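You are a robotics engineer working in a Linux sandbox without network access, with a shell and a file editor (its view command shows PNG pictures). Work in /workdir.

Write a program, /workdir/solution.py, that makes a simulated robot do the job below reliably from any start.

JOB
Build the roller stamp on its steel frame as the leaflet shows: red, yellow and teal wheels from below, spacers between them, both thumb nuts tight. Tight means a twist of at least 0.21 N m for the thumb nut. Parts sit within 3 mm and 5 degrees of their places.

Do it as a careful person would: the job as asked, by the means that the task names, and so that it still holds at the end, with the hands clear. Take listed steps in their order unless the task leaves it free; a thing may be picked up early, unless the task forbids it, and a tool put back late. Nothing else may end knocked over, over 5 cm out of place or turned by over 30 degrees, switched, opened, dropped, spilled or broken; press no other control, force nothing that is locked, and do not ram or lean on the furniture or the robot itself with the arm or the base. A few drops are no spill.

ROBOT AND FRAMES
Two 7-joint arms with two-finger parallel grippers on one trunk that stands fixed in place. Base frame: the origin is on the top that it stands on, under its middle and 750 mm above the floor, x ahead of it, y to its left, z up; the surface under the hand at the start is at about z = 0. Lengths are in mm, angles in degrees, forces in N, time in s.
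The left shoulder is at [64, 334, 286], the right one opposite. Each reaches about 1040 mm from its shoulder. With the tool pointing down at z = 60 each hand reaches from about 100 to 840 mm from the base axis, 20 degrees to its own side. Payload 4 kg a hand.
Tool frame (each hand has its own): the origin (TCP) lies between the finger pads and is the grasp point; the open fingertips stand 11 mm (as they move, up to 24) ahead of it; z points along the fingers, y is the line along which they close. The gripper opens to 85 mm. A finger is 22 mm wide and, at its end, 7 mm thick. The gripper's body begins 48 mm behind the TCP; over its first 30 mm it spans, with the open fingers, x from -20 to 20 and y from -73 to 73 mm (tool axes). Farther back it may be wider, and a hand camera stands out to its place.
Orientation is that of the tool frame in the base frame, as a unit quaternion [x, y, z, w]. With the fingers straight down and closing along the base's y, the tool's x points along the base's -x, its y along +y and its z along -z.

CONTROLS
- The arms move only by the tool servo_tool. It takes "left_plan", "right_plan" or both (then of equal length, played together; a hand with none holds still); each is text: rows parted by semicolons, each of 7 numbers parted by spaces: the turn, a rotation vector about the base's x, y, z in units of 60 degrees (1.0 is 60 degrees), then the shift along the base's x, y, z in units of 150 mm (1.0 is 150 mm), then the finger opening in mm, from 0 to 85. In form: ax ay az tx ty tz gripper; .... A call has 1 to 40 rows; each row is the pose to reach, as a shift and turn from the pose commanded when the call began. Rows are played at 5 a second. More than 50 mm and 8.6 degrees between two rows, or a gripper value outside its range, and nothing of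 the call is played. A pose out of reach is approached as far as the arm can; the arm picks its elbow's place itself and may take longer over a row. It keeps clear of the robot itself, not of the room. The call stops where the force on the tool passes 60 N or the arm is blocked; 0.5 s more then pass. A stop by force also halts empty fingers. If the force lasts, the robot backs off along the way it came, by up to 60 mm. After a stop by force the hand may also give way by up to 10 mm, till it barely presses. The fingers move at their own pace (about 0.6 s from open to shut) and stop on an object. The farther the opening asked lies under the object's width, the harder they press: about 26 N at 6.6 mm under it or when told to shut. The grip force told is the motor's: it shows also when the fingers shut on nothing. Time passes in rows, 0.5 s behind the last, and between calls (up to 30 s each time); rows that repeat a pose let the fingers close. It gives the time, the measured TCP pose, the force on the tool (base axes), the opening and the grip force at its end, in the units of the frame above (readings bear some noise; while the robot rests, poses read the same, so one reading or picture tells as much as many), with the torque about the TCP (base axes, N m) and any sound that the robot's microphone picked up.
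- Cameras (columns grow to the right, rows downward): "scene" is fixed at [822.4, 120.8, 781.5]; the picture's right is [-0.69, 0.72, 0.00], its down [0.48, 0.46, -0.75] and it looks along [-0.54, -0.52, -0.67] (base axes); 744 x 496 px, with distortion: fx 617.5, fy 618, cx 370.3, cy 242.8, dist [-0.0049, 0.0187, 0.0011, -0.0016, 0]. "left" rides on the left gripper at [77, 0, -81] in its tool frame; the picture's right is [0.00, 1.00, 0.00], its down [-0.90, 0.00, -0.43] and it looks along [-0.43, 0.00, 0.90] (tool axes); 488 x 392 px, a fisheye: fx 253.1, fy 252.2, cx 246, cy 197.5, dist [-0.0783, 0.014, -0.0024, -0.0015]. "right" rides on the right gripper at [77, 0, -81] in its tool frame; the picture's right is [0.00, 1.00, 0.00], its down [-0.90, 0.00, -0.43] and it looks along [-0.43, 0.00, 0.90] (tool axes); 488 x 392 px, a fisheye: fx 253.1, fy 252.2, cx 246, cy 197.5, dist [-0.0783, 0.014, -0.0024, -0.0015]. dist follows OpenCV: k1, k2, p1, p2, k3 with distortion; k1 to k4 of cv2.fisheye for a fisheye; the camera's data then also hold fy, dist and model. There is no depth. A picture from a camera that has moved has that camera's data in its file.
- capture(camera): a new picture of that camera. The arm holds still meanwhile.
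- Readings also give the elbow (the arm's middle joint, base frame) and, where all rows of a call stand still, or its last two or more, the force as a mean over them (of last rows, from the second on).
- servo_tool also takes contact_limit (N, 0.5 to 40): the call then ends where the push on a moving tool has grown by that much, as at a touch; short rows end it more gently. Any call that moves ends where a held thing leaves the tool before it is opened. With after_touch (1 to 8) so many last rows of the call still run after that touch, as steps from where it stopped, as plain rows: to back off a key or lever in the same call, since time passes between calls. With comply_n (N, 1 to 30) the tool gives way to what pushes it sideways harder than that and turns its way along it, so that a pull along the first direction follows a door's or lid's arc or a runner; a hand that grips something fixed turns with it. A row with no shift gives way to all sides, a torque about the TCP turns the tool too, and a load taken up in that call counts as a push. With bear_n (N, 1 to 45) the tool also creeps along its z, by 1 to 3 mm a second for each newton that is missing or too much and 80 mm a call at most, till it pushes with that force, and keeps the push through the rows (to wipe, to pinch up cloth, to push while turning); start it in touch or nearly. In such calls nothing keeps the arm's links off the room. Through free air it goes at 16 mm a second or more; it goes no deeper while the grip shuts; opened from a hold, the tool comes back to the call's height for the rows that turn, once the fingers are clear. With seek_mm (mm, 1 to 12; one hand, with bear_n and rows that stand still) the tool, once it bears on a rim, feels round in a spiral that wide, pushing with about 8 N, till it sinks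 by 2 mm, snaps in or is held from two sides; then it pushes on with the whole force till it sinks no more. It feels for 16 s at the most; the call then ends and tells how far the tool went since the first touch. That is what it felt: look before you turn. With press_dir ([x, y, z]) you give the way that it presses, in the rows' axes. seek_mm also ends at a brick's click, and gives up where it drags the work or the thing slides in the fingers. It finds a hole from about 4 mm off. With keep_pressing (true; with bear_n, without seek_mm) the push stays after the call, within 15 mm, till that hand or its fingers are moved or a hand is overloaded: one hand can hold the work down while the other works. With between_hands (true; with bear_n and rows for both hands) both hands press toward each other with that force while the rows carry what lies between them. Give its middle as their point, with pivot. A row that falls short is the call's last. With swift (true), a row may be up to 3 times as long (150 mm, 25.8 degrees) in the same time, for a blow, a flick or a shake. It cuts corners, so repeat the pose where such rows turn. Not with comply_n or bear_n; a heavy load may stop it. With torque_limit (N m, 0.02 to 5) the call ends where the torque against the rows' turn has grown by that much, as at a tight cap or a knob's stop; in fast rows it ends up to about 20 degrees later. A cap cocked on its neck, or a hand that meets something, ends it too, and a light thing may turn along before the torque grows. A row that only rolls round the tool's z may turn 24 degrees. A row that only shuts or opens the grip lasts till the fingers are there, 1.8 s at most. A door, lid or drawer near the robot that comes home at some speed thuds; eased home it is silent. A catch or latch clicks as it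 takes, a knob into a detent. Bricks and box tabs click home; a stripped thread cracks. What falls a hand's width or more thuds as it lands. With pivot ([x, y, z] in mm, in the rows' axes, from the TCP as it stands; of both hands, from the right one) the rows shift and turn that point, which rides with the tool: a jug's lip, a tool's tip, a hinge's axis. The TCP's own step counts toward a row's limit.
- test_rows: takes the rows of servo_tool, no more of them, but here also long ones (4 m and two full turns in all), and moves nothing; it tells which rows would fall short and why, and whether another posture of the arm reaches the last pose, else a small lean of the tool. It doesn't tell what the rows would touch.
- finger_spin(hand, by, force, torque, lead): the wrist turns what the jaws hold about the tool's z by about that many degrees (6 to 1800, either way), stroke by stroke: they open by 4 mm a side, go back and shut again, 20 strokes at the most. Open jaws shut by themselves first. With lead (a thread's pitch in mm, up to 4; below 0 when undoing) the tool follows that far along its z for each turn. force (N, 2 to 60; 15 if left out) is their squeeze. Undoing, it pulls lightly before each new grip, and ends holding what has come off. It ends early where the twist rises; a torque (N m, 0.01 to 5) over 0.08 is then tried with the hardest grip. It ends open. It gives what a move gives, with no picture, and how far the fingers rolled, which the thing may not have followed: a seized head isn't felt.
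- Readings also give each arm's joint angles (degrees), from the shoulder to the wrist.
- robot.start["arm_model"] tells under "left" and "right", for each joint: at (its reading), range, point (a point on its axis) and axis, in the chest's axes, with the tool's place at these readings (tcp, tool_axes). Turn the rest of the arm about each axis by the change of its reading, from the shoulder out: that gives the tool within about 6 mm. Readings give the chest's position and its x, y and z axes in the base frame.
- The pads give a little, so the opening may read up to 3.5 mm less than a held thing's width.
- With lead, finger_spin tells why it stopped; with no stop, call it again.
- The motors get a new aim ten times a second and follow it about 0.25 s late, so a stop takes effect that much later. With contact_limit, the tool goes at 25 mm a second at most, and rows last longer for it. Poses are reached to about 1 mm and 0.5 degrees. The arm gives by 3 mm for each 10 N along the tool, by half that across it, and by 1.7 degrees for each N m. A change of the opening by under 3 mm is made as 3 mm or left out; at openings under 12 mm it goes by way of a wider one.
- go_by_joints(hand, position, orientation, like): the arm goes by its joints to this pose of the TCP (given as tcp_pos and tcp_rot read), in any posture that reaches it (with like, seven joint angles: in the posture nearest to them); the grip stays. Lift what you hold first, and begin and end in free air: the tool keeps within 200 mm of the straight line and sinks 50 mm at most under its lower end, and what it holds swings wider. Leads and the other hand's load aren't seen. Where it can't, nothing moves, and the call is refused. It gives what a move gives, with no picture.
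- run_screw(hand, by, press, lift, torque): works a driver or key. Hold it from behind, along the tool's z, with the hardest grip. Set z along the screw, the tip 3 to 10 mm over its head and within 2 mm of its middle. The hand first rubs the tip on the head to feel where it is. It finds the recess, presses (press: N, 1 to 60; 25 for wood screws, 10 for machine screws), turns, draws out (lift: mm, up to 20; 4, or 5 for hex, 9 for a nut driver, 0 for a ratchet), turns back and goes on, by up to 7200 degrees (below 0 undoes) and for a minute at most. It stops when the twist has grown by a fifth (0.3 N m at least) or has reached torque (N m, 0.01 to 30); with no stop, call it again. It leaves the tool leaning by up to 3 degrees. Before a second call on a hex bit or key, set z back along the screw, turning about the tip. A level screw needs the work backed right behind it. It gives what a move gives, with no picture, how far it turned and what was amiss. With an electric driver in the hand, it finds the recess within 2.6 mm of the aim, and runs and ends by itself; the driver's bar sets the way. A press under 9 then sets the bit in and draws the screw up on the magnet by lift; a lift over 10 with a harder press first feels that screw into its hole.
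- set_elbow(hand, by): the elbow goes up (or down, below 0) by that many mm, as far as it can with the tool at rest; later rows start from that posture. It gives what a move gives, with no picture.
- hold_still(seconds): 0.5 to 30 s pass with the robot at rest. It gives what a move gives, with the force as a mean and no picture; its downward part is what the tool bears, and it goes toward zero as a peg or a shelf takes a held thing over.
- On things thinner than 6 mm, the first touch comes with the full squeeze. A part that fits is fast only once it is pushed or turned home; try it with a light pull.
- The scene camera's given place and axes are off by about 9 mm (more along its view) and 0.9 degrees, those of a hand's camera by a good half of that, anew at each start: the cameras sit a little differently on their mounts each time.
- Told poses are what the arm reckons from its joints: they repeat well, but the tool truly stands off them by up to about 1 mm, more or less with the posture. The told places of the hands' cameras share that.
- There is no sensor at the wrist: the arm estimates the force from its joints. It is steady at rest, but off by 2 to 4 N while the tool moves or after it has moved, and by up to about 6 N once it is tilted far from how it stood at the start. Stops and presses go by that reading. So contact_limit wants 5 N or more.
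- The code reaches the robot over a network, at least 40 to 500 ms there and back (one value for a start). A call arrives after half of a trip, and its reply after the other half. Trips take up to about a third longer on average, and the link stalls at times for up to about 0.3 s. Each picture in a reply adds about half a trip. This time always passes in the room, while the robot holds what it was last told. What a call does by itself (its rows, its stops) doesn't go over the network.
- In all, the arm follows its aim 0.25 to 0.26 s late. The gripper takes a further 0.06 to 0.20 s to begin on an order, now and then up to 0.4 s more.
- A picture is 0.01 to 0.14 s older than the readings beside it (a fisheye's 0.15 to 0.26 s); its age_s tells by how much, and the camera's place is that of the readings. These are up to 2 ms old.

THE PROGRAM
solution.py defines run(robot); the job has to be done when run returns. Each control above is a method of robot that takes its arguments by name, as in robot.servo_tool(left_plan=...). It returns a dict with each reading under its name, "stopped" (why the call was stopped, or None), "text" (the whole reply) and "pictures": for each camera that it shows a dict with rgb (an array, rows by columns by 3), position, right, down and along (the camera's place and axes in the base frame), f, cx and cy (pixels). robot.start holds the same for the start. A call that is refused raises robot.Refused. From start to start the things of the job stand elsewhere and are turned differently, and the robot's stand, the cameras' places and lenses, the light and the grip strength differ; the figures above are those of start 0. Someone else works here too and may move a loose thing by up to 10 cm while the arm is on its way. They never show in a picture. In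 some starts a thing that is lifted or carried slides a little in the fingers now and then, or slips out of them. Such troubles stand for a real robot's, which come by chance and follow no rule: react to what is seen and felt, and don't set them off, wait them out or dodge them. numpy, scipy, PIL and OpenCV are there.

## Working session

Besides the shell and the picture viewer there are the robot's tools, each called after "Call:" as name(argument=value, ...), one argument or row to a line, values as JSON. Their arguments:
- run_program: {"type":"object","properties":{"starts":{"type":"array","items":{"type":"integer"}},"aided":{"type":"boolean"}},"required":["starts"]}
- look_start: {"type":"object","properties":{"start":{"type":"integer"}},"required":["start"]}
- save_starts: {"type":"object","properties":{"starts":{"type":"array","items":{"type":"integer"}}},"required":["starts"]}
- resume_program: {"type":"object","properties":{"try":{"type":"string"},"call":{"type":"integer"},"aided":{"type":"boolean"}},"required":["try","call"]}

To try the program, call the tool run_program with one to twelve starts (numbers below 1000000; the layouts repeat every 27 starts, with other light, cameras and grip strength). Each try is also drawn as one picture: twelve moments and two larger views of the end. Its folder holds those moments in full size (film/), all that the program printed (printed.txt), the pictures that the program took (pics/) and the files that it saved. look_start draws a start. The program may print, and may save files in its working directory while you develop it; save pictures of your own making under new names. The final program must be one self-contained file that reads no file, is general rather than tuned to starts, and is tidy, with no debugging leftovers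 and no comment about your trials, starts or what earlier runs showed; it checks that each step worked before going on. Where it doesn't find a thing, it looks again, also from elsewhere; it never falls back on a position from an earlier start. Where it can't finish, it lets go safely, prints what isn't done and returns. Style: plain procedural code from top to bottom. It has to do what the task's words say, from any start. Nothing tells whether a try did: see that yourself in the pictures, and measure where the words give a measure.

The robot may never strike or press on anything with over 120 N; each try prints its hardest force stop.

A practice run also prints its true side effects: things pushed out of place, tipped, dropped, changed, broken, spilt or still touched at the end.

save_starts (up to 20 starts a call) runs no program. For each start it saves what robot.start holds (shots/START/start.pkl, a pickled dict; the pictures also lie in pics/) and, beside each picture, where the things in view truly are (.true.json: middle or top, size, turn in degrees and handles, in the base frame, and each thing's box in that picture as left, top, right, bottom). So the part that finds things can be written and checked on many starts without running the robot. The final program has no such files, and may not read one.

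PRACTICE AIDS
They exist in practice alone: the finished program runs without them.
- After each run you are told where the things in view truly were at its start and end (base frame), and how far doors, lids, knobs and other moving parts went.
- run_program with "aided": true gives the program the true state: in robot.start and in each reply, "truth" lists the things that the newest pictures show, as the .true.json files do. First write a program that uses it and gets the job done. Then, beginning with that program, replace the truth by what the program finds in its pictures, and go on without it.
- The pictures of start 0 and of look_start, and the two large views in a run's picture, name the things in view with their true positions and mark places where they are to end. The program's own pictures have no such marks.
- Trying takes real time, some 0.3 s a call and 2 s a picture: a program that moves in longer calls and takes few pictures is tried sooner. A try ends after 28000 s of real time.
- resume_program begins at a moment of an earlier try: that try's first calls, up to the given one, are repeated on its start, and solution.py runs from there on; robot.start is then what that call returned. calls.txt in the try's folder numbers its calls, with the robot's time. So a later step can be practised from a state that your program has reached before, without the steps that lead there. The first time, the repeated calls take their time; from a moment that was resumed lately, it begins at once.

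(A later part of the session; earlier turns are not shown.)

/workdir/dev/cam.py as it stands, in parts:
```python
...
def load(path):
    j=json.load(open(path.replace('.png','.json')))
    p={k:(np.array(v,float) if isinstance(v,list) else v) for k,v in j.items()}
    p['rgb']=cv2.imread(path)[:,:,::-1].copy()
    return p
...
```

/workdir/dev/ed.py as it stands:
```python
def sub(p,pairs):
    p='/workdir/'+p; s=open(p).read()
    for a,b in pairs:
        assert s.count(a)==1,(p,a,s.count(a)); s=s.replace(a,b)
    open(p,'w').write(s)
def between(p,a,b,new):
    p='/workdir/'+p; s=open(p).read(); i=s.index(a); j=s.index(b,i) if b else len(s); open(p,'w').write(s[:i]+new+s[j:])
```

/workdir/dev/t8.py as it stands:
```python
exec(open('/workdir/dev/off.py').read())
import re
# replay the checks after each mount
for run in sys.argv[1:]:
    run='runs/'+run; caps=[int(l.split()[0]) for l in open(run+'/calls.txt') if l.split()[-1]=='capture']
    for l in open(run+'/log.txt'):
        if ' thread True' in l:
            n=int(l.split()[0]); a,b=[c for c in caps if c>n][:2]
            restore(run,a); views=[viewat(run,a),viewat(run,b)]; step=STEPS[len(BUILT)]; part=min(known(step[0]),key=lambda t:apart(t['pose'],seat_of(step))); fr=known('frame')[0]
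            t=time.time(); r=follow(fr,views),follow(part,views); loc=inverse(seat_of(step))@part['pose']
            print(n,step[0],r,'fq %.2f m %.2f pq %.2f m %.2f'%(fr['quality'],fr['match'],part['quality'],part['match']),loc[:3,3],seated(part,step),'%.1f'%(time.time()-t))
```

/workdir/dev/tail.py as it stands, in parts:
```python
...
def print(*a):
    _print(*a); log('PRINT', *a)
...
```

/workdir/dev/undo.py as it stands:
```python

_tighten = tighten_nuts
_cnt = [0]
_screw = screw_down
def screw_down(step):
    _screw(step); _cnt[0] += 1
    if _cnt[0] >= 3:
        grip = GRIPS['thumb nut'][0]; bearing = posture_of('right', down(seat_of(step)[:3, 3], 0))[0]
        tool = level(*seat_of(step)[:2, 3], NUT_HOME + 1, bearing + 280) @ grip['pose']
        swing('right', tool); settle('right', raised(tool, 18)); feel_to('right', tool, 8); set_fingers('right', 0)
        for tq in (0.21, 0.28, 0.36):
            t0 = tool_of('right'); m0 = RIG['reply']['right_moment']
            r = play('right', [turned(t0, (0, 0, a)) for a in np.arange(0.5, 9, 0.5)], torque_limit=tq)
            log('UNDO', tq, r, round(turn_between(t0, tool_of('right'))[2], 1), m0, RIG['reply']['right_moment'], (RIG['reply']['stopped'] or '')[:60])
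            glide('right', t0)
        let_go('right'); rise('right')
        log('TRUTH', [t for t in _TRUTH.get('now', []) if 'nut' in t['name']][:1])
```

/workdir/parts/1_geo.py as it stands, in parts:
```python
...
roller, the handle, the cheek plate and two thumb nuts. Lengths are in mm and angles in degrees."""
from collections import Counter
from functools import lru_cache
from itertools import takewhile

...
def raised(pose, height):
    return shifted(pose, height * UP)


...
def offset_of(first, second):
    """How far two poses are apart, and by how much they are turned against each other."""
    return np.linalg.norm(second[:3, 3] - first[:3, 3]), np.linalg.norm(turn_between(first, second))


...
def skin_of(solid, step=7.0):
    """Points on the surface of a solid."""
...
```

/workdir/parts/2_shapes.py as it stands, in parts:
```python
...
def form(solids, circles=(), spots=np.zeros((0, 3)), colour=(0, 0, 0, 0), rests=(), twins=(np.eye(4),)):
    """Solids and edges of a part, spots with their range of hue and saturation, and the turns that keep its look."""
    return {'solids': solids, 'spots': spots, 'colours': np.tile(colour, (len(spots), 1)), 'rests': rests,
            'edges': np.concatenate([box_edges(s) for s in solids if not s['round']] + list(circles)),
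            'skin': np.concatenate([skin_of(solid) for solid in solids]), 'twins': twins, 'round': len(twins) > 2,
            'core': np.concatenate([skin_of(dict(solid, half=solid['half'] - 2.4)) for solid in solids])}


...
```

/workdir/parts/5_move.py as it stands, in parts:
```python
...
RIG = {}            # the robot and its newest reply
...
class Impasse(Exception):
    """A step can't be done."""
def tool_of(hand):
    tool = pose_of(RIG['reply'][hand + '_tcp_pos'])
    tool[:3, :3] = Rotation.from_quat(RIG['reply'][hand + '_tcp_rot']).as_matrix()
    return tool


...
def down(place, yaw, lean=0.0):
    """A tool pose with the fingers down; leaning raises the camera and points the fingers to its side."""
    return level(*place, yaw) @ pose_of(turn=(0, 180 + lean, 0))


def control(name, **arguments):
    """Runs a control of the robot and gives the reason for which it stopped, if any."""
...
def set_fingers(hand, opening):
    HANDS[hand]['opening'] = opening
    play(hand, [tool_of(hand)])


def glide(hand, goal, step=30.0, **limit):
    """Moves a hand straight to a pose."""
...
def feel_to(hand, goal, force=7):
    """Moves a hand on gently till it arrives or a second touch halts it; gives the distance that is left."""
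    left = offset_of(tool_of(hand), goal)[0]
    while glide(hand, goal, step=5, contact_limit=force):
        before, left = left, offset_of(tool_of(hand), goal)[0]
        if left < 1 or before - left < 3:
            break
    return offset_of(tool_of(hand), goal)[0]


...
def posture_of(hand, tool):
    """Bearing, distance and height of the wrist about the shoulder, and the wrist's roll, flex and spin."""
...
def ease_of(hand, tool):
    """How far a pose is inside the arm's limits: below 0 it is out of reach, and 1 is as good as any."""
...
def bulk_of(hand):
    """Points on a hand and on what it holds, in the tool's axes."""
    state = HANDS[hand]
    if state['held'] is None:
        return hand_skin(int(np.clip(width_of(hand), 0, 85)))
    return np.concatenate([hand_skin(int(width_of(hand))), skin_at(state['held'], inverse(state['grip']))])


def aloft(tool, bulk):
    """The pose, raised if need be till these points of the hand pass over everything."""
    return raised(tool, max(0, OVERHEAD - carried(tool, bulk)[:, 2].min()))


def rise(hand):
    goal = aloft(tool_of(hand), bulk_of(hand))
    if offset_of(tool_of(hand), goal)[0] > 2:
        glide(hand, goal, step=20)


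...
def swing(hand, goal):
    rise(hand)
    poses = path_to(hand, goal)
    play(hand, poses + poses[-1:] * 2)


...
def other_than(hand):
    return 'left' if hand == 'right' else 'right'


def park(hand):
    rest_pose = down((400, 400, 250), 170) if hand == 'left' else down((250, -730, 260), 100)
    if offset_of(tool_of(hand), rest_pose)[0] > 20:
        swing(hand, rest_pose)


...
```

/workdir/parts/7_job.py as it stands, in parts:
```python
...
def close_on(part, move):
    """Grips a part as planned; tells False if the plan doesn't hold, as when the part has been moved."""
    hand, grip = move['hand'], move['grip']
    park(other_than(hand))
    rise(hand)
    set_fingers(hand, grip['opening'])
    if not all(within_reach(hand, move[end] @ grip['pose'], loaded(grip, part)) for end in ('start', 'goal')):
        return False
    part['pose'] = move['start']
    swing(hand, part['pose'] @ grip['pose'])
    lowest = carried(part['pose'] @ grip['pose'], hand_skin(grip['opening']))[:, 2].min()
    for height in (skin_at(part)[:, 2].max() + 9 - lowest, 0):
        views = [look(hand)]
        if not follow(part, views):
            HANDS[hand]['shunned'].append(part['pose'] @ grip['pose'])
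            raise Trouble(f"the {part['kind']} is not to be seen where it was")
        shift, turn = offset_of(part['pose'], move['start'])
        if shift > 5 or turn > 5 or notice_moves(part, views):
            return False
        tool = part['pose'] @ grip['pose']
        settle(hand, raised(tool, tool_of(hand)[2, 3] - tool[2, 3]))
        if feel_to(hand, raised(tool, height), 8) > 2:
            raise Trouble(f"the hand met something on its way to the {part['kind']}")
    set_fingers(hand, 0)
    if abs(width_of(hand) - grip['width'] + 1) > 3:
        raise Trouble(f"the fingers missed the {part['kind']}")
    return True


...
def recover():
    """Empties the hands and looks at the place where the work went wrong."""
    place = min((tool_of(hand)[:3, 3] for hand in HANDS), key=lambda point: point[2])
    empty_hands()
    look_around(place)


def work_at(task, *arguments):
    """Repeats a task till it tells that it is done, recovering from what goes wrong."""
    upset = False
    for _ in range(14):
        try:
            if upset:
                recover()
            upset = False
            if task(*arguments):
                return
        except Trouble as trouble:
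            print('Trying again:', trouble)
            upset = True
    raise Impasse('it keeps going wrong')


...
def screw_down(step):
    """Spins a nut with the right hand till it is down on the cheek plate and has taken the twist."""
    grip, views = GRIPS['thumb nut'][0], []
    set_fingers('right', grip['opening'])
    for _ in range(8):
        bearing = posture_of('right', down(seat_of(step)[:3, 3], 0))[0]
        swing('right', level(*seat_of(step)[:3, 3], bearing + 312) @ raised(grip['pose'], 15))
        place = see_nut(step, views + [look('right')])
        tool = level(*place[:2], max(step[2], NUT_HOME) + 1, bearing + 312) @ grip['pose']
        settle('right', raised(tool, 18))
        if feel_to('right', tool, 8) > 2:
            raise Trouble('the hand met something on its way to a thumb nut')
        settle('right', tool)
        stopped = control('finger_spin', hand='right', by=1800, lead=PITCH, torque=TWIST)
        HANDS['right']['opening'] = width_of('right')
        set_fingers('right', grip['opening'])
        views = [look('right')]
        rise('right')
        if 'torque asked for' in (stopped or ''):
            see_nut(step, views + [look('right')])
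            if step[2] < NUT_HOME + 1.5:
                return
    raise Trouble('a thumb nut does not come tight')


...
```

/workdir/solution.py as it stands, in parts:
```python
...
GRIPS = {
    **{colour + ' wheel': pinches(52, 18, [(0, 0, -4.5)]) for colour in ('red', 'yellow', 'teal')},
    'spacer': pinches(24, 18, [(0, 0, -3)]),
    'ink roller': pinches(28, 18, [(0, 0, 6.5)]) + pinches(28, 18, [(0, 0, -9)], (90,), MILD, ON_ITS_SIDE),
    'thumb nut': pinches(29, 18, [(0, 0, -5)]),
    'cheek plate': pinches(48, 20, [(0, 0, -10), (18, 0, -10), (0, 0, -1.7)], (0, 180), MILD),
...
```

```bash
cd /workdir && python3 - <<'E'
exec(open('/workdir/dev/ed.py').read())
sub('parts/2_shapes.py',[("""            'core': np.concatenate([skin_of(dict(solid, half=solid['half'] - 2.4)) for solid in solids])}""",
"""            'core': np.concatenate([skin_of(dict(s, half=s['half'] - 2.4)) for s in solids if s['half'][0] > 4])}""")])
E
sed -i "s/if ' thread True' in l:/if ' thread True' in l and (not run.startswith('runs\/026') or not globals().get('_once'+run)):\n            globals()['_once'+run]=1/" dev/t8.py
python3 dev/t8.py 026_start31 026_start37 026_start45 026_start46 026_start47 026_start48 026_start49 026_start50 026_start51 2>&1 | tail -20
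dev/lg 026_start27 0 120 200
```

```text
72 red wheel (True, True) fq 0.75 m 0.62 pq 0.52 m 0.45 [ 0.15 -0.16 -0.76] True 1.0
78 red wheel (True, True) fq 0.80 m 0.67 pq 0.50 m 0.43 [ 0.05  0.02 -0.11] True 1.0
150 red wheel (True, True) fq 0.68 m 0.57 pq 0.50 m 0.44 [-0.21  0.01 -0.14] True 1.1
181 red wheel (True, True) fq 0.78 m 0.65 pq 0.60 m 0.51 [0.01 0.24 0.84] True 1.0
73 red wheel (True, True) fq 0.75 m 0.62 pq 0.51 m 0.45 [ 0.1  -0.03 -1.06] True 1.0
100 red wheel (True, True) fq 0.82 m 0.69 pq 0.65 m 0.55 [-0.    0.14  0.97] True 1.0
89 red wheel (True, True) fq 0.67 m 0.56 pq 0.55 m 0.47 [-0.07 -0.12 -1.67] True 1.0
94 red wheel (True, True) fq 0.72 m 0.60 pq 0.55 m 0.47 [0.45 0.21 0.07] True 0.9
108 red wheel (True, True) fq 0.65 m 0.55 pq 0.55 m 0.49 [-0.05  0.15 -1.38] True 0.8
 0 0 ==== WORK look_for (['red wheel', 'yellow wheel', 'teal whe
 22 42 SURVEY missing [] [0.68, 0.61] [[-1.5, 5.4, 7.8, 0.5, 0.3, 0.1], [-0.5, -2.1, -5.7, 0.4, -0.2, -0.7]]
 22 42 handle [262.8 -193.6 37. ] yaw -97.0 tilt 14.2 q 0.73 m 0.61 n 1301 LEANS
 22 42 slow survey 14
 22 42 slow work_at 14
 22 42 ==== WORK prepare_site ()
 22 42 SITE [325. -343. 0.] 80
 22 42 TAKE frame left cost 2.90 grip 1.20 w 8 pick [-69. 573. 52. -41. 39. 266.] place [-57. 671. 52. -33. 62. 268.] at [325. -343. 0.]
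 29 68 follow True 1 frame [169.1 -325.3 -0. ] yaw 84.2 q 0.87 m 0.74 n 264 ERR [1.1 1.7 -0. ] dyaw 0.2
 34 73 follow True 1 frame [169.3 -324.6 -0. ] yaw 84.3 q 0.87 m 0.74 n 259 ERR [1.3 2.4 -0. ] dyaw 0.3
 39 79 . left {} [172.5, -330.6, 141.9] F [0.1, 1.5, 0.9] w 0.0 stopped in row 4 (left hand): the held thing left the tool; the commanded pose is now the 
 39 80 PRINT Trying again: a part slipped out of the fingers
 40 81 AROUND [172. -331. 142.]
 61 120 SURVEY missing [] [0.69, 0.62] [[-1.4, 5.8, 8.1, 0.6, 0.2, 0.1], [-0.5, -2.2, -5.8, 0.4, -0.2, -0.7]]
 61 120 handle [262.6 -193.4 36.8] yaw -97.1 tilt 14.7 q 0.73 m 0.61 n 1303 LEANS
 61 120 missing []
 61 120 SITE [325. -343. 0.] 80
 61 120 TAKE frame right cost 4.00 grip 2.00 w 8 pick [-6. 272. 52. 1. 40. 180.] place [-7. 428. 52. 2. 60. 182.] at [325. -343. 0.]
 66 132 follow True 1 frame [169.8 -326.5 0. ] yaw 83.0 q 0.76 m 0.64 n 464 ERR [0.8 0.5 0. ]
 71 136 follow True 1 frame [169.8 -326.8 0. ] yaw 83.1 q 0.75 m 0.63 n 464 ERR [0.8 0.2 0. ] dyaw 0.1
 78 145 took True 8.0 [-0.5 -0.1 0.2]
 78 145 PUT right [325. -343. 0.] 80
 80 147 firm 0.36 m 0.64 / 0.61
 80 147 grip True [-0.2 -0. -0. ] [0. 0. -0.] ERR [0.1 0.3 -0.2] dyaw 0.1
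 86 155 follow True 2 frame [324.7 -343.6 0. ] yaw 80.2 q 0.79 m 0.66 n 891 ERR [0.7 0.4 0. ] dyaw 0.2
 86 155 SITE [325. -343. 0.] 80
 86 155 slow work_at 12
 86 155 ==== WORK add_part (('red wheel', -54.0, 11, 78),)
 86 155 TAKE red wheel right cost 1.46 grip 0.67 w 52 pick [-44. 296. 50. -32. 19. 137.] place [-3. 280. 47. -34. 17. 145.] at [316. -397. 11.]
 88 158 UNREACHABLE right [227. -562. 32.] [-44. 296. 50. -32. 19. 137.]
 88 158 took False 70.7 
 88 158 TAKE red wheel right cost 1.46 grip 0.67 w 52 pick [-45. 309. 50. -24. 22. 143.] place [-3. 280. 47. -34. 17. 145.] at [316. -397. 11.]
 90 159 UNREACHABLE right [227. -562. 32.] [-45. 309. 50. -24. 22. 143.]
 90 159 took False 70.7 
 90 159 TAKE red wheel right cost 1.46 grip 0.67 w 52 pick [-47. 321. 50. -18. 24. 150.] place [-3. 280. 47. -34. 17. 145.] at [316. -397. 11.]
 92 160 UNREACHABLE right [227. -563. 32.] [-47. 321. 50. -18. 24. 150.]
 92 160 took False 70.7 
 92 160 TAKE red wheel right cost 1.46 grip 0.67 w 52 pick [-49. 330. 50. -12. 27. 158.] place [-3. 280. 47. -34. 17. 145.] at [316. -397. 11.]
 94 162 UNREACHABLE right [227. -563. 32.] [-49. 330. 50. -12. 27. 158.]
 94 162 took False 70.7 
 94 162 TAKE red wheel right cost 1.46 grip 0.67 w 52 pick [-51. 337. 50. -7. 28. 166.] place [-3. 280. 47. -34. 17. 145.] at [316. -397. 11.]
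 96 163 UNREACHABLE right [227. -564. 32.] [-51. 337. 50. -7. 28. 166.]
 96 163 took False 70.7 
 96 163 TAKE red wheel right cost 1.46 grip 0.67 w 52 pick [-53. 340. 50. -3. 29. 175.] place [-3. 280. 47. -34. 17. 145.] at [316. -397. 11.]
 98 164 UNREACHABLE right [226. -565. 32.] [-53. 340. 50. -3. 29. 175.]
 98 164 took False 70.7 
 98 164 TAKE red wheel right cost 1.46 grip 0.67 w 52 pick [-56. 341. 50. 2. 29. 183.] place [-3. 280. 47. -34. 17. 145.] at [316. -397. 11.]
 100 166 UNREACHABLE right [226. -565. 32.] [-56. 341. 50. 2. 29. 183.]
 100 166 took False 70.7 
 100 166 TAKE red wheel right cost 1.46 grip 0.67 w 52 pick [-58. 338. 50. 6. 29. 191.] place [-3. 280. 47. -34. 17. 145.] at [316. -397. 11.]
 102 167 UNREACHABLE right [225. -565. 32.] [-58. 338. 50. 6. 29. 191.]
 102 167 took False 70.7 
 102 167 TAKE red wheel right cost 1.46 grip 0.67 w 52 pick [-62. 324. 50. 16. 25. 208.] place [-3. 280. 47. -34. 17. 145.] at [316. -397. 11.]
 104 168 UNREACHABLE right [224. -565. 32.] [-62. 324. 50. 16. 25. 208.]
 104 168 took False 70.7 
 104 168 TAKE red wheel right cost 1.46 grip 0.67 w 52 pick [-64. 313. 50. 22. 23. 215.] place [-3. 280. 47. -34. 17. 145.] at [316. -397. 11.]
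 106 169 UNREACHABLE right [223. -565. 32.] [-64. 313. 50. 22. 23. 215.]
 106 169 took False 70.7 
 106 169 TAKE red wheel right cost 1.46 grip 0.67 w 52 pick [-65. 300. 50. 29. 20. 222.] place [-3. 280. 47. -34. 17. 145.] at [316. -397. 11.]
 108 171 UNREACHABLE right [223. -565. 32.] [-65. 300. 50. 29. 20. 222.]
 108 171 took False 70.7 
 108 171 TAKE red wheel right cost 1.48 grip 0.67 w 52 pick [-60. 332. 50. 11. 27. 200.] place [-3. 280. 47. -34. 17. 145.] at [316. -397. 11.]
 110 172 UNREACHABLE right [224. -565. 32.] [-60. 332. 50. 11. 27. 200.]
 110 172 took False 70.7 
 110 172 TAKE red wheel right cost 1.52 grip 0.00 w 52 pick [-55. 285. 53. 0. 12. 80.] place [-15. 264. 50. -0. 9. 85.] at [316. -397. 11.]
 112 173 UNREACHABLE right [224. -563. 30.] [-55. 285. 53. 0. 12. 80.]
 112 173 took False 70.7 
 112 173 TAKE red wheel right cost 1.52 grip 0.00 w 52 pick [-55. 285. 53. 0. 12. 65.] place [-15. 264. 50. -0. 9. 85.] at [316. -397. 11.]
 114 174 UNREACHABLE right [224. -563. 30.] [-55. 285. 53. 0. 12. 65.]
 114 174 took False 70.7 
 114 174 PRINT Giving up, as it keeps going wrong. Not done: put on the red wheel, put on the spacer, put on the yellow wheel, put on the spacer, put on the teal wheel, put on the ink roller, put on t
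 115 174 . right {} [345.2, -555.8, 188.0] F [1.0, 0.3, 2.1] w 70.7 right hand out of reach, approached as far as the arm can: row 7 (row 7: joint 1 at its end (1 is at the shoulder); short by 37.0 mm
 115 177 PRINT The hands could not be taken away: the right arm fell short of its aim
 115 177 END real 165 cpu 33
```

```bash
cd /workdir && python3 - <<'E'
import pickle,glob
for f in sorted(glob.glob('runs/026_start27/state_*.pkl')):
    s=pickle.load(open(f,'rb')); r=s['reply']
    print(f[-7:-4], r['right_tcp_pos'], r['right_joint angles'], r['right_elbow'])
s=pickle.load(open(glob.glob('shots/*/start.pkl')[0],'rb'))
for j in s['arm_model']['right'] if isinstance(s['arm_model']['right'],list) else [s['arm_model']['right']]: print(j)
E
grep "^ *115 " runs/026_start27/log.txt
```

```text
000 [169.1, -662.5, 348.8] [-45.7, 5.1, 29.4, 94.0, -2.6, 81.5, -104.6] [83.8, -363.9, 704.9]
004 [250.1, -730.1, 259.5] [-54.5, 20.6, 14.5, 90.5, -5.4, 69.4, -10.0] [142.1, -455.1, 678.9]
006 [250.3, -730.0, 259.5] [-54.5, 20.6, 14.5, 90.5, -5.4, 69.4, -10.0] [142.1, -455.1, 678.9]
008 [250.3, -730.0, 259.5] [-54.5, 20.6, 14.5, 90.5, -5.4, 69.4, -10.0] [142.1, -455.1, 678.9]
010 [250.3, -730.1, 259.5] [-54.5, 20.6, 14.5, 90.5, -5.4, 69.4, -10.0] [142.1, -455.1, 678.9]
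014 [270.9, -620.2, 239.2] [-28.0, 11.8, 31.6, 108.1, -7.1, 61.9, -117.7] [136.0, -377.1, 697.0]
016 [239.9, -582.8, 198.9] [-37.5, 8.4, 19.7, 120.0, -3.7, 52.1, -30.7] [107.0, -372.9, 701.8]
018 [188.5, -620.7, 238.9] [-51.9, 5.7, 15.9, 114.2, -1.8, 60.0, 69.0] [82.1, -368.1, 704.0]
020 [229.9, -350.3, 179.0] [-27.3, -8.0, -17.2, 140.5, -3.3, 47.2, 12.2] [4.0, -307.1, 702.1]
022 [271.2, -315.1, 219.5] [-34.9, -7.5, -33.7, 129.7, -4.8, 56.4, -85.5] [9.1, -302.2, 702.9]
029 [249.4, -730.6, 259.7] [-73.6, 21.7, -12.7, 89.1, 5.1, 70.2, -20.4] [98.1, -480.1, 677.1]
034 [249.4, -730.6, 259.8] [-73.6, 21.7, -12.7, 89.1, 5.1, 70.2, -20.4] [98.1, -480.1, 677.1]
038 [249.4, -730.6, 259.8] [-73.6, 21.7, -12.7, 89.1, 5.1, 70.2, -20.4] [98.1, -480.1, 677.1]
043 [249.5, -730.6, 259.8] [-73.6, 21.7, -12.7, 89.1, 5.1, 70.2, -20.4] [98.1, -480.1, 677.1]
045 [249.4, -730.6, 259.8] [-73.6, 21.7, -12.7, 89.1, 5.1, 70.2, -20.4] [98.1, -480.1, 677.1]
047 [249.4, -730.6, 259.8] [-73.6, 21.7, -12.6, 89.1, 5.1, 70.2, -20.4] [98.1, -480.1, 677.1]
049 [249.4, -730.7, 259.8] [-73.6, 21.7, -12.6, 89.1, 5.1, 70.2, -20.4] [98.1, -480.1, 677.1]
053 [271.2, -619.9, 239.2] [-50.2, 11.1, 4.8, 107.4, -1.1, 61.4, -124.5] [107.9, -395.8, 699.1]
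055 [240.6, -583.5, 198.6] [-61.2, 9.0, -7.8, 119.1, 2.0, 52.0, -37.7] [86.9, -390.0, 701.9]
057 [188.6, -619.6, 239.2] [-80.2, 6.7, -15.3, 113.2, 2.0, 60.5, 63.9] [63.0, -378.0, 703.8]
059 [229.6, -350.3, 178.6] [-55.5, -9.6, -40.3, 139.9, -8.3, 48.0, 20.9] [12.1, -272.9, 700.3]
061 [270.8, -315.5, 219.4] [-80.9, -20.1, -62.9, 129.1, -19.8, 61.8, -60.6] [28.1, -182.9, 679.0]
066 [176.5, -341.0, 121.8] [-153.7, -27.7, -130.4, 135.1, -14.4, 57.0, 29.4] [231.9, -227.1, 656.1]
071 [176.5, -340.8, 111.4] [-153.8, -29.8, -131.0, 135.8, -16.0, 55.0, 30.2] [244.1, -222.1, 649.0]
077 [177.8, -340.3, 70.2] [-158.2, -37.5, -135.2, 137.7, -23.9, 47.5, 37.7] [295.1, -219.0, 616.8]
080 [332.5, -357.9, 165.9] [-157.8, -37.1, -130.4, 104.4, -18.7, 81.2, 26.6] [293.1, -218.1, 618.0]
084 [332.0, -358.7, 69.8] [-161.4, -47.6, -135.3, 108.9, -26.3, 68.4, 31.3] [351.8, -213.9, 565.9]
086 [332.7, -358.2, 122.7] [-159.1, -41.6, -132.4, 106.9, -21.7, 75.1, 28.1] [319.1, -214.0, 597.0]
{'at': [-41.22, 28.47, 49.85, 80.16, -21.6, 81.19, -89.07], 'range': [[-175.0, 175.0], [-126.0, 126.0], [-175.0, 175.0], [2.0, 145.0], [-175.0, 175.0], [-117.0, 117.0], [-175.0, 175.0]], 'point': [[60.0, -330.0, -128.3], [56.5, -334.0, 0.0], [127.7, -404.9, 185.0], [209.1, -470.8, 367.6], [211.9, -676.5, 333.4], [210.5, -781.1, 317.3], [210.5, -781.2, 149.8]], 'axis': [[0.0, 0.0, 1.0], [0.659, 0.7522, 0.0], [-0.3586, 0.3142, -0.879], [0.9303, 0.0422, -0.3644], [0.015, 0.9882, 0.1526], [0.9999, -0.015, -0.0007], [0.0008, 0.0006, 1.0]], 'slides': [False, False, False, False, False, False, False], 'tcp': [210.4, -781.3, 7.8], 'tool_axes': [[-1.0, -0.0012, 0.0008], [-0.0012, 1.0, -0.0006], [-0.0008, -0.0006, -1.0]]}
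 115   174    . servo_tool right {} [345.2, -555.8, 188.0] F [1.0, 0.3, 2.1] w 70.7 Q [-175, -57, -88, 98, -47, 96, 46]  right hand out of reach, approached as far as the arm can: row 7 (row 7: joint 1 at its end (1 is at the shoulder); short by 37.0 mm and 6.0 degrees)
 115   177 PRINT The hands could not be taken away: the right arm fell short of its aim
 115   177 END real 165 cpu 33
```

```bash
cd /workdir && python3 - <<'E'
import pickle,glob,numpy as np
for run in sorted(glob.glob('runs/025_*')+glob.glob('runs/024_*')):
    Q={'left':[],'right':[]}; E={'left':[],'right':[]}
    for f in sorted(glob.glob(run+'/state_*.pkl')):
        r=pickle.load(open(f,'rb'))['reply']
        for h in Q: Q[h].append(r[h+'_joint angles']); E[h].append(r[h+'_elbow'][2])
    R=np.array(Q['right']); L=np.array(Q['left'])
    print(run[5:], 'R q1 %4d..%4d q2 %4d q3 %4d..%4d last %4d ez %d | L q1 %4d..%4d q3 %4d..%4d ez %d'%(R[:,0].min(),R[:,0].max(),R[:,1].min(),R[:,2].min(),R[:,2].max(),R[-1,2],min(E['right']),L[:,0].min(),L[:,0].max(),L[:,2].min(),L[:,2].max(),min(E['left'])))
E
```

```text
024_start0 R q1 -106..  43 q2   -9 q3  -88..  24 last  -47 ez 574 | L q1   24.. 102 q3    0..  46 ez 489
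024_start11 R q1 -120..  25 q2  -11 q3  -92..  23 last  -70 ez 551 | L q1   24.. 101 q3    0..  48 ez 480
024_start12 R q1 -103..  34 q2  -10 q3  -83..  16 last  -58 ez 585 | L q1    7..  89 q3  -42..  27 ez 392
024_start13 R q1 -115..  46 q2  -19 q3  -88..   8 last  -70 ez 506 | L q1    4..  92 q3  -16..  33 ez 457
024_start16 R q1 -129..  18 q2   -9 q3 -104..  26 last  -47 ez 210 | L q1   21..  97 q3   -6..  41 ez 482
024_start2 R q1 -110..  43 q2   -9 q3  -91..  18 last  -65 ez 559 | L q1   23.. 100 q3   -1..  45 ez 501
024_start4 R q1  -87..  37 q2   -7 q3  -96..  45 last    8 ez 570 | L q1   32.. 107 q3   -2..  55 ez 455
024_start8 R q1  -99..  65 q2   -9 q3  -75..  45 last  -10 ez 586 | L q1   29.. 106 q3  -18..  56 ez 419
025_start28 R q1 -102..  41 q2  -26 q3  -93..  10 last  -89 ez 540 | L q1   13..  91 q3  -17..  32 ez 488
025_start30 R q1 -128..  30 q2   -8 q3  -98..  26 last  -37 ez 508 | L q1   30.. 106 q3    6..  55 ez 468
025_start31 R q1 -116..  20 q2  -10 q3 -109..  20 last  -52 ez 479 | L q1   33.. 106 q3    7..  54 ez 523
025_start32 R q1 -110..  29 q2   -8 q3  -88..  22 last  -19 ez 594 | L q1   24.. 105 q3   -9..  51 ez 476
025_start33 R q1  -88..  38 q2   -8 q3  -78..  35 last  -16 ez 613 | L q1   -1..  89 q3  -29..  27 ez 471
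025_start34 R q1 -114..  54 q2  -11 q3  -78..  20 last  -10 ez 555 | L q1   29.. 105 q3  -18..  54 ez 418
025_start36 R q1 -118..  23 q2   -9 q3  -94..  26 last  -87 ez 502 | L q1   27.. 103 q3   -1..  49 ez 476
025_start37 R q1  -73..  39 q2   -7 q3  -62..  38 last   -4 ez 603 | L q1   18.. 100 q3   -3..  44 ez 467
025_start40 R q1 -122..  41 q2  -10 q3  -72..  23 last  -68 ez 555 | L q1    4..  91 q3  -15..  33 ez 479
025_start41 R q1 -127..  36 q2  -17 q3  -98..  12 last  -68 ez 463 | L q1    4..  87 q3  -22..  25 ez 452
025_start42 R q1  -99..  34 q2   -8 q3  -74..  31 last  -67 ez 593 | L q1   23.. 104 q3  -25..  51 ez 424
025_start44 R q1 -107..  39 q2   -8 q3  -83..  29 last   -5 ez 576 | L q1   31.. 108 q3    5..  59 ez 428
```

```bash
cd /workdir && dev/lg 026_start51 20 110 190; echo; dev/lg 026_start45 20 150 150 | grep -v "firm\|follow True"; echo; dev/lg 026_start46 20 181 150| grep -v "firm\|follow True"
```

```text
 22 46 SURVEY missing [] [0.56, 0.56] [[4.9, -0.7, 0.6, -0.1, -0.4, 0.2], [1.9, 0.5, 0.3, -0.1, 0.6, 0.6]]
 22 46 slow survey 13
 22 46 slow work_at 13
 22 46 ==== WORK prepare_site ()
 22 46 SITE [325. -350. 0.] 90
 22 46 TAKE frame left cost 0.71 grip 0.60 w 8 pick [-74. 665. 83. -10. 57. 219.] place [-66. 664. 83. -7. 55. 207.] at [325. -350. 0.]
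 29 74 follow True 1 frame [220.5 -377.7 -0. ] yaw 71.5 q 0.79 m 0.66 n 391 ERR [0.5 -0.7 -0. ] dyaw -0.5
 33 81 PRINT Trying again: the hand met something on its way to the frame
 34 82 AROUND [216. -386. 110.]
 55 125 SURVEY missing [] [0.56, 0.59] [[5.2, -1.2, 0.2, -0.2, -0.4, 0.2], [1.9, 0.5, 0.2, -0.2, 0.6, 0.6]]
 55 125 missing []
 55 125 SITE [325. -350. 0.] 90
 55 125 TAKE frame left cost 0.71 grip 0.60 w 8 pick [-74. 665. 83. -10. 57. 219.] place [-66. 664. 83. -7. 55. 207.] at [325. -350. 0.]
 62 146 follow True 1 frame [220.5 -378. -0. ] yaw 71.5 q 0.82 m 0.68 n 395 ERR [0.5 -1. -0. ] dyaw -0.5
 65 150 follow True 1 frame [220.6 -377.7 0. ] yaw 71.3 q 0.80 m 0.67 n 365 ERR [0.6 -0.7 0. ] dyaw -0.7
 69 157 took True 7.9 [0.2 -0.1 -0.5]
 69 157 PUT left [325. -350. 0.] 90
 71 158 firm 0.90 m 0.67 / 0.67
 71 158 grip True [0.2 0.4 -0. ] [0. -0. 0.] ERR [0.1 -0.7 0.8] dyaw -0.0
 77 168 follow True 2 frame [325.4 -350. -0. ] yaw 89.8 q 0.80 m 0.67 n 691 ERR [-0.6 -1. -0. ] dyaw -0.2
 77 168 SITE [325. -350. 0.] 90
 77 168 slow work_at 10
 77 168 ==== WORK add_part (('red wheel', -54.0, 11, 78),)
 77 168 TAKE red wheel right cost 0.83 grip 0.00 w 52 pick [-50. 325. 53. 0. 18. 295.] place [-16. 275. 50. 0. 10. 60.] at [325. -404. 11.]
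 84 181 follow True 1 red wheel [267.1 -579.3 14. ] yaw 15.0 q 0.63 m 0.58 n 169 ERR [0.1 -0.3 -0. ]
 88 188 follow True 1 red wheel [267.1 -579.2 14. ] yaw 15.0 q 0.63 m 0.57 n 172 ERR [0.1 -0.2 -0. ]
 95 198 took True 51.6 [0.4 -0.2 0.3]
 98 208 firm 1.28 m 0.50 / 0.56
 98 208 grip True [-0.6 0. -0. ] [-0. -0. -0.] ERR [-0.3 -0.2 0. ]
 100 210 firm 0.44 m 0.52 / 0.56
 100 210 grip True [-0.1 0.2 0. ] [0. 0. 0.] ERR [-0.4 -0.1 -0.2]
 100 210 follow True 2 frame [325.5 -350. -0. ] yaw 89.9 q 0.75 m 0.63 n 631 ERR [-0.5 -1. -0. ] dyaw -0.1
 106 218 . right {'cl': 12} [325.1, -402.8, 87.4] F [-1.1, -1.0, -0.9] w 51.6 touch 3
 108 225 worked 3 -0.0
 108 225 thread True [325.5 -403.9 15. ] seat [325.3 -404. 11. ]

 22 42 SURVEY missing [] [0.61, 0.54] [[0.1, 3.5, 0.2, -0.3, -0.2, -0.1], [0.5, 7.4, -1.1, 0.9, 0.3, 0.6]]
 22 42 slow survey 13
 22 42 slow work_at 13
 22 42 ==== WORK prepare_site ()
 22 42 SITE [325. -343. 0.] 90
 22 42 TAKE handle left cost 0.00 grip 0.00 w 28 pick [-66. 594. 89. -0. 57. 271.] place [-56. 358. 81. -0. 27. 124.] at [270. 32. 27.]
 41 80 . left {} [306.6, -210.9, 153.7] F [0.4, 0.4, -1.7] w 0.0 stopped in row 6 (left hand): the held thing left the tool; the commanded pose is now
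 41 82 PRINT Trying again: a part slipped out of the fingers
 42 83 AROUND [307. -211. 154.]
 52 106 missing []
 52 106 SITE [325. -343. 0.] 90
 52 106 TAKE handle right cost 11.44 grip 2.20 w 64 pick [-20. 367. -7. 34. 45. 193.] place [3. 290. -7. -56. 35. 179.] at [246. -496. 14.]
 67 131 took True 64.0 [-1.4 -0.2 0.8]
 67 131 PUT right [246. -496. 14.] 150
 69 136 grip True [0.1 -0.1 -0. ] [-0. -0. -0.] ERR [-2.3 -0.7 0.5] dyaw -0.9 tilt 90/90
 75 144 SITE [325. -343. 0.] 90
 75 144 TAKE frame left cost 0.84 grip 0.60 w 8 pick [-75. 637. 83. -8. 50. 211.] place [-66. 658. 83. -7. 54. 207.] at [325. -343. 0.]
 94 174 took True 8.0 [0.1 2. -0.5]
 94 174 PUT left [325. -343. 0.] 90
 96 176 grip True [0.3 -0.1 -0. ] [0. 0. 0.] ERR [-1.4 2.9 0.3] dyaw 0.9 tilt 0/1
 102 184 SITE [325. -343. 0.] 90
 102 184 slow work_at 16
 102 184 ==== WORK add_part (('red wheel', -54.0, 11, 78),)
 102 184 TAKE red wheel right cost 0.91 grip 0.00 w 52 pick [-55. 334. 53. 0. 19. 125.] place [-14. 273. 50. 0. 10. 62.] at [325. -397. 11.]
 114 203 follow False 1 red wheel [248.5 -604.8 14. ] yaw 180.0 q 0.63 m 0.57 n 168 ERR [24.5 72.2 -0. ]
 114 203 PRINT Trying again: the red wheel is not to be seen where it was
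 115 205 AROUND [249. -605. 45.]
 122 217 missing []
 122 217 TAKE red wheel right cost 1.64 grip 0.00 w 52 pick [-65. 382. 53. 0. 25. 115.] place [-14. 273. 50. 0. 10. 62.] at [325. -397. 11.]
 140 242 took True 52.0 [-0.6 -0.2 0.3]
 142 246 grip True [0.4 -0. -0. ] [-0. -0. -0.] ERR [-0.5 -1.2 -0.5]
 144 248 grip True [0.2 -0.1 0. ] [-0. 0. 0.] ERR [-0.9 -0.9 -0.2]
 150 258 worked 1 -0.1
 150 258 thread True [323.8 -399.1 14.9] seat [323.5 -399.3 11. ]

 22 42 SURVEY missing [] [0.62, 0.6] [[2.1, -4.8, 12.4, 0.2, 0.0, 0.2], [3.6, 3.5, -1.6, 0.3, -0.1, 0.2]]
 22 42 slow survey 14
 22 42 slow work_at 14
 22 42 ==== WORK prepare_site ()
 22 42 SITE [325. -350. 0.] 90
 22 42 TAKE frame left cost 0.74 grip 0.60 w 8 pick [-76. 628. 83. -3. 47. 189.] place [-66. 664. 83. -7. 55. 207.] at [325. -350. 0.]
 41 80 . left {} [220.6, -359.5, 166.0] F [-0.6, -0.3, -0.3] w 0.0 stopped in row 6 (left hand): the held thing left the tool; the commanded pose is n
 41 82 PRINT Trying again: a part slipped out of the fingers
 42 83 AROUND [221. -360. 166.]
 49 92 missing []
 49 92 SITE [325. -350. 0.] 90
 49 92 TAKE frame left cost 1.31 grip 1.20 w 8 pick [-75. 551. 52. -15. 17. 202.] place [-63. 592. 52. -28. 28. 229.] at [325. -350. 0.]
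 66 111 took True 8.0 [0.4 -0.1 -0.3]
 66 111 PUT left [325. -350. 0.] 90
 68 112 grip True [0.4 0. -0. ] [-0. 0. 0.] ERR [-0.9 -0.6 1.7] dyaw -0.0 tilt 0/4
 74 121 SITE [325. -350. 0.] 90
 74 121 ==== WORK add_part (('red wheel', -54.0, 11, 78),)
 74 121 TAKE red wheel right cost 0.82 grip 0.00 w 52 pick [-54. 307. 53. 0. 15. 171.] place [-15. 276. 50. 0. 10. 105.] at [326. -403. 11.]
 81 132 NOTICED [('yellow wheel', 'ERR [0.3 -1. 0. ]'), ('teal wheel', 'ERR [0.3 -0.3 -0. ] dyaw 0.0'), ('blue wheel', 'ERR [0.3 -0.2 0. ] dyaw 0.0 ti
 81 132 took False 70.1 
 81 132 TAKE red wheel right cost 0.82 grip 0.00 w 52 pick [-54. 307. 53. -0. 15. 141.] place [-15. 276. 50. 0. 10. 105.] at [326. -403. 11.]
 98 150 took True 51.5 [-0.8 0.5 -0.6]
 99 150 . right {} [292.1, -489.7, 117.7] F [0.4, -1.0, -2.1] w 0.0 stopped in row 5 (right hand): the held thing left the tool; the commanded pose is
 99 152 PRINT Trying again: a part slipped out of the fingers
 101 153 AROUND [292. -490. 118.]
 108 165 missing []
 108 165 TAKE red wheel right cost 2.07 grip 0.67 w 52 pick [-49. 306. 49. 22. 19. 211.] place [-39. 384. 42. 11. 32. 206.] at [342. -520. 6.]
 118 182 follow False 1 red wheel [278.5 -522.7 10.2] yaw 78.1 tilt 3.2 q 0.43 m 0.39 n 173 LEANS ERR [0.5 1.3 -0.8] tilt 3/12
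 118 182 PRINT Trying again: the red wheel is not to be seen where it was
 119 183 AROUND [278. -524. 45.]
 127 199 missing []
 127 199 TAKE red wheel right cost 1.58 grip 0.40 w 52 pick [-35. 286. 51. -27. 13. 78.] place [-25. 326. 42. -36. 17. 295.] at [342. -520. 6.]
 145 231 took True 51.5 [-0.5 -0.3 -0.6]
 145 231 PUT right [342. -520. 6.] 75
 148 238 grip True [0.4 0. 2.4] [0. 0.6 0. ] ERR [0.7 0.2 -0.9] tilt 0/3
 155 248 TAKE red wheel right cost 0.81 grip 0.00 w 52 pick [-34. 340. 45. -0. 18. 251.] place [-15. 276. 50. 0. 11. 225.] at [327. -403. 11.]
 169 264 took True 51.8 [-0.1 0.3 0.5]
 171 266 grip True [-0.1 0. -0. ] [0. -0. -0.] ERR [-0.2 0.6 -0.5]
 173 268 grip True [-0.1 0.1 -0. ] [0. -0. -0.] ERR [-0.6 0.9 -0.5]
 179 275 . right {'cl': 12} [327.6, -402.7, 87.3] F [0.3, -0.7, -0.1] w 51.8 touch 2
 181 282 worked 3 0.0
 181 282 thread True [325.9 -402.9 15. ] seat [326.1 -402.7 11. ]
```

```bash
cd /workdir && grep -n "^ *3[0-4] " runs/026_start51/log.txt | cut -c1-260; python3 - <<'E'
exec(open('/workdir/dev/ed.py').read())
sub('parts/5_move.py',[("""def park(hand):
    rest_pose = down((400, 400, 250), 170) if hand == 'left' else down((250, -730, 260), 100)
    if offset_of(tool_of(hand), rest_pose)[0] > 20:
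        swing(hand, rest_pose)
""","""def rest_pose(hand):
    return down((400, 400, 250), 170) if hand == 'left' else down((250, -730, 260), 100)


def unwind(hand):
    \"\"\"Takes an empty hand to its place of rest by the joints if its elbow has wandered round.\"\"\"
    high, goal = raised(aloft(tool_of(hand), bulk_of(hand)), 90), rest_pose(hand)
    if abs(RIG['reply'][hand + '_joint angles'][2]) < 50 or ease_of(hand, high) <= 0:
        return
    bearing, *_, flex, spin = posture_of(hand, goal)
    side = 1 if hand == 'right' else -1
    with suppress(Trouble):
        glide(hand, high)
        control('go_by_joints', hand=hand, position=goal[:3, 3].tolist(),
                orientation=Rotation.from_matrix(goal[:3, :3]).as_quat().tolist(),
                like=[side * bearing, 20, 0, 90, 0, flex, side * (180 - spin)])


def park(hand):
    rise(hand)
    unwind(hand)
    if offset_of(tool_of(hand), rest_pose(hand))[0] > 20:
        swing(hand, rest_pose(hand))


def make_ready(hand, opening):
    \"\"\"Gives one hand the table to itself, raised and with its fingers at this opening.\"\"\"
    park(other_than(hand))
    rise(hand)
    unwind(hand)
    set_fingers(hand, opening)
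"""),("""    park(other_than(hand))
    rise(hand)
    set_fingers(hand, 85)
    views = []""","""    make_ready(hand, 85)
    views = []""")])
sub('parts/1_geo.py',[("from collections import Counter\n","from collections import Counter\nfrom contextlib import suppress\n")])
sub('parts/7_job.py',[("""    park(other_than(hand))
    rise(hand)
    set_fingers(hand, grip['opening'])
    if not all""","""    make_ready(hand, grip['opening'])
    if not all"""),
("""    upset = False
    for _ in range(14):
        try:
            if upset:
                recover()
            upset = False
            if task(*arguments):
                return
        except Trouble as trouble:
            print('Trying again:', trouble)
            upset = True
    raise Impasse('it keeps going wrong')
""","""    upset, patience = False, 40
    while patience > 0:
        patience -= 1
        try:
            if upset:
                recover()
            upset = False
            if task(*arguments):
                return
        except Trouble as trouble:
            print('Trying again:', trouble)
            upset, patience = True, patience - 2
    raise Impasse('it keeps going wrong')
"""),
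("""    grip, views = GRIPS['thumb nut'][0], []
    set_fingers('right', grip['opening'])
""","""    grip, views = GRIPS['thumb nut'][0], []
    unwind('right')
    set_fingers('right', grip['opening'])
""")])
E
dev/mk; cat dev/undo.py >> solution.py; cat dev/ev; cat dev/lg
```

```text
9:  33    81 PRINT Trying again: the hand met something on its way to the frame
10:  34    82 AROUND [ 216. -386.  110.]
#!/usr/bin/env python3
# dev/ev RUN... : one line of notable events per run
import sys,re,numpy as np
for run in sys.argv[1:]:
    out=[];cur=''
    for l in open('/workdir/runs/%s/log.txt'%run):
        w=l.split()
        if len(w)<3: continue
        n=w[0]
        if w[2]=='TAKE':
            cur=re.match(r'.*TAKE (.*) (left|right) cost (\S+)',l); c=float(cur.group(3)); cur=cur.group(1).split()[-1 if 'wheel' not in cur.group(1) else 0]+cur.group(2)[0].upper()
            if c>2.5: out.append('%s:%s cost%.1f'%(n,cur,c))
        elif w[2]=='PUT': out.append('%s:put %s'%(n,cur))
        elif w[2]=='grip':
            a=re.findall(r'\[([^\]]*)\]',l); s,t=[np.array(x.split(),float) for x in a[:2]]
            e=np.array(a[2].split(),float) if len(a)>2 else np.zeros(3)
            if w[3]!='True': out.append('%s:LOST %s'%(n,cur))
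            elif np.linalg.norm(s)>1.6 or np.linalg.norm(t)>2: out.append('%s:slid %s %.1f/%.1f/%.0f°'%(n,cur,s[0],s[2],t[1]))
            if np.linalg.norm(e)>3 and w[3]=='True': out.append('%s:GRIPERR %s'%(n,e))
        elif w[2]=='thread' and w[3]=='False': out.append('%s:NOTHREAD %s'%(n,cur))
        elif w[2]=='took' and w[3]=='False': out.append('%s:replan %s'%(n,cur))
        elif w[2] in('NOTICED','UNREACHABLE'): out.append('%s:%s'%(n,w[2]))
        elif w[2]=='SURVEY' and ('missing []' not in l or n!='22'): out.append('%s:SURVEY %s'%(n,re.search(r'\[[^\]]*\]',l).group(0)))
        elif w[2]=='follow' and 'ERR' in l and w[3]=='True':
            e=np.array(re.search(r'ERR \[([^\]]*)\]',l).group(1).split(),float)
            if np.linalg.norm(e)>3.2 and 'frame' not in l or np.linalg.norm(e)>5: out.append('%s:ERR %s %s'%(n,w[5],e))
        elif w[2]=='PRINT' and 'built' not in l: out.append('%s:!%s(%s)'%(n,' '.join(w[3:]).replace('Trying again: ',''),cur))
        elif 'hardest' in l and 'hardest' not in ' '.join(out): out.append('%s:%s'%(n,l[l.index('hardest'):].strip()))
        elif w[2]=='END': out.append(' '.join(w[3:]))
        elif 'Traceback' in l: out.append('CRASH')
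    print(run.split('start')[1],'|','; '.join(out))
#!/bin/bash
# dev/lg run [from] [to] : compact log
awk -v a=${2:-0} -v b=${3:-99999} '$1+0>=a && $1+0<=b' runs/$1/log.txt | grep -v "follow True [3-9]" | sed -e 's/ stopped in row \([0-9]*\) ([a-z]* hand): touch.*/ touch \1/; s/  */ /g; s/ dyaw 0.0//; s/ tilt 0\/0//; s/ tilt 0.0//; s/\[ /[/g; s/ Q \[[^]]*\]//; s/servo_tool //; s/contact_limit/cl/' | cut -c1-${4:-170}
```

```bash
cd /workdir && python3 - <<'E'
import pickle,glob
for n in (29,37,62,65,68):
    try:
        s=pickle.load(open('runs/026_start51/state_%03d.pkl'%n,'rb')); r=s['reply']
        print(n, r['left_tcp_pos'], r['left_joint angles'], r['left_elbow'], r['left_force'], r['text'][:200].replace('\n',' | '))
    except Exception as e: print(e)
E
sed -n 28,36p runs/026_start51/calls.txt; ls runs/026_start51
```

```text
29 [217.4, -385.5, 121.9] [79.3, 59.5, 16.0, 45.8, -24.8, 65.2, 44.5] [132.9, -26.0, 497.9] [0.4, -0.1, -1.3] time_s: 74.4 | left_tcp_pos: [217.4, -385.5, 121.9] | left_tcp_rot: [-0.579, 0.805, -0.075, -0.105] | left_force: [0.4, -0.1, -1.3] | left_mean force: [0.11, -0.31, -1.4] | left_moment: [-0.19, 0.11, -0.04] | lef
37 [271.4, -109.8, 239.1] [67.9, 27.2, 5.9, 83.6, -3.0, 69.1, 118.2] [138.0, 152.9, 660.1] [0.9, -0.9, -0.6] time_s: 86.6 | left_tcp_pos: [271.4, -109.8, 239.1] | left_tcp_rot: [-0.002, 1.0, -0.002, 0.0] | left_force: [0.9, -0.9, -0.6] | left_mean force: [0.13, -0.26, -0.62] | left_moment: [-0.12, 0.13, -0.29] | left_wi
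62 [217.7, -384.9, 122.0] [79.0, 59.2, 15.1, 46.4, -24.2, 64.5, 44.5] [134.0, -24.1, 499.9] [-0.1, -0.3, -1.1] time_s: 146.5 | left_tcp_pos: [217.7, -384.9, 122.0] | left_tcp_rot: [-0.579, 0.805, -0.077, -0.107] | left_force: [-0.1, -0.3, -1.1] | left_mean force: [-0.43, -0.51, -1.22] | left_moment: [-0.09, 0.08, 0.07] | 
65 [217.6, -386.5, 111.9] [79.0, 59.9, 14.8, 46.7, -24.2, 63.5, 44.7] [135.1, -27.0, 495.1] [-0.9, -0.4, -1.0] time_s: 149.7 | left_tcp_pos: [217.6, -386.5, 111.9] | left_tcp_rot: [-0.579, 0.805, -0.077, -0.107] | left_force: [-0.9, -0.4, -1.0] | left_moment: [0.09, -0.09, -0.09] | left_width: 26.4 | left_finger_force: 0.
68 [217.5, -386.7, 69.4] [78.7, 62.8, 13.7, 48.2, -24.4, 59.5, 45.7] [139.1, -36.1, 477.0] [-0.3, 1.0, -0.5] time_s: 154.4 | left_tcp_pos: [217.5, -386.7, 69.4] | left_tcp_rot: [-0.579, 0.805, -0.072, -0.106] | left_force: [-0.3, 1.0, -0.5] | left_mean force: [-0.27, 0.55, -0.27] | left_moment: [-0.13, 0.01, 0.04] | lef
28 74.4 s servo_tool
29 74.6 s capture
30 77.0 s servo_tool
31 78.2 s servo_tool
32 79.3 s servo_tool
33 80.6 s servo_tool
34 81.7 s servo_tool
35 83.2 s servo_tool
36 86.6 s servo_tool
calls.txt
film
film.png
log.txt
pics
printed.txt
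solution.py
state_000.pkl
state_004.pkl
state_006.pkl
state_008.pkl
state_010.pkl
state_014.pkl
state_016.pkl
state_018.pkl
state_020.pkl
state_022.pkl
state_029.pkl
state_037.pkl
state_039.pkl
state_041.pkl
state_043.pkl
state_047.pkl
state_049.pkl
state_051.pkl
state_053.pkl
state_055.pkl
state_062.pkl
state_065.pkl
state_068.pkl
state_071.pkl
state_075.pkl
state_077.pkl
state_084.pkl
state_088.pkl
state_094.pkl
state_098.pkl
state_100.pkl
state_110.pkl
state_112.pkl
state_115.pkl
state_117.pkl
state_119.pkl
state_124.pkl
state_129.pkl
state_134.pkl
state_139.pkl
state_141.pkl
state_143.pkl
state_149.pkl
state_154.pkl
state_158.pkl
state_160.pkl
state_162.pkl
state_167.pkl
state_172.pkl
state_177.pkl
state_179.pkl
state_181.pkl
state_186.pkl
state_191.pkl
state_196.pkl
state_198.pkl
state_200.pkl
state_206.pkl
state_211.pkl
state_215.pkl
state_217.pkl
state_219.pkl
state_225.pkl
state_228.pkl
state_235.pkl
state_237.pkl
state_239.pkl
state_245.pkl
state_248.pkl
state_252.pkl
state_254.pkl
state_256.pkl
state_261.pkl
state_264.pkl
state_274.pkl
state_276.pkl
state_278.pkl
state_283.pkl
state_286.pkl
state_296.pkl
state_298.pkl
state_300.pkl
state_305.pkl
state_308.pkl
state_316.pkl
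state_318.pkl
state_320.pkl
state_325.pkl
state_330.pkl
state_340.pkl
state_342.pkl
state_344.pkl
state_349.pkl
state_354.pkl
```

```bash
cd /workdir && python3 - <<'E'
exec(open('/workdir/dev/ed.py').read())
sub('parts/5_move.py',[("""        if left < 1 or before - left < 3:
            break
    return offset_of(tool_of(hand), goal)[0]
""","""        if left < 1 or before - left < 3:
            return left
    return 0.0
""")])
E
dev/mk; cat dev/undo.py >> solution.py
```

```text
(no output)
```

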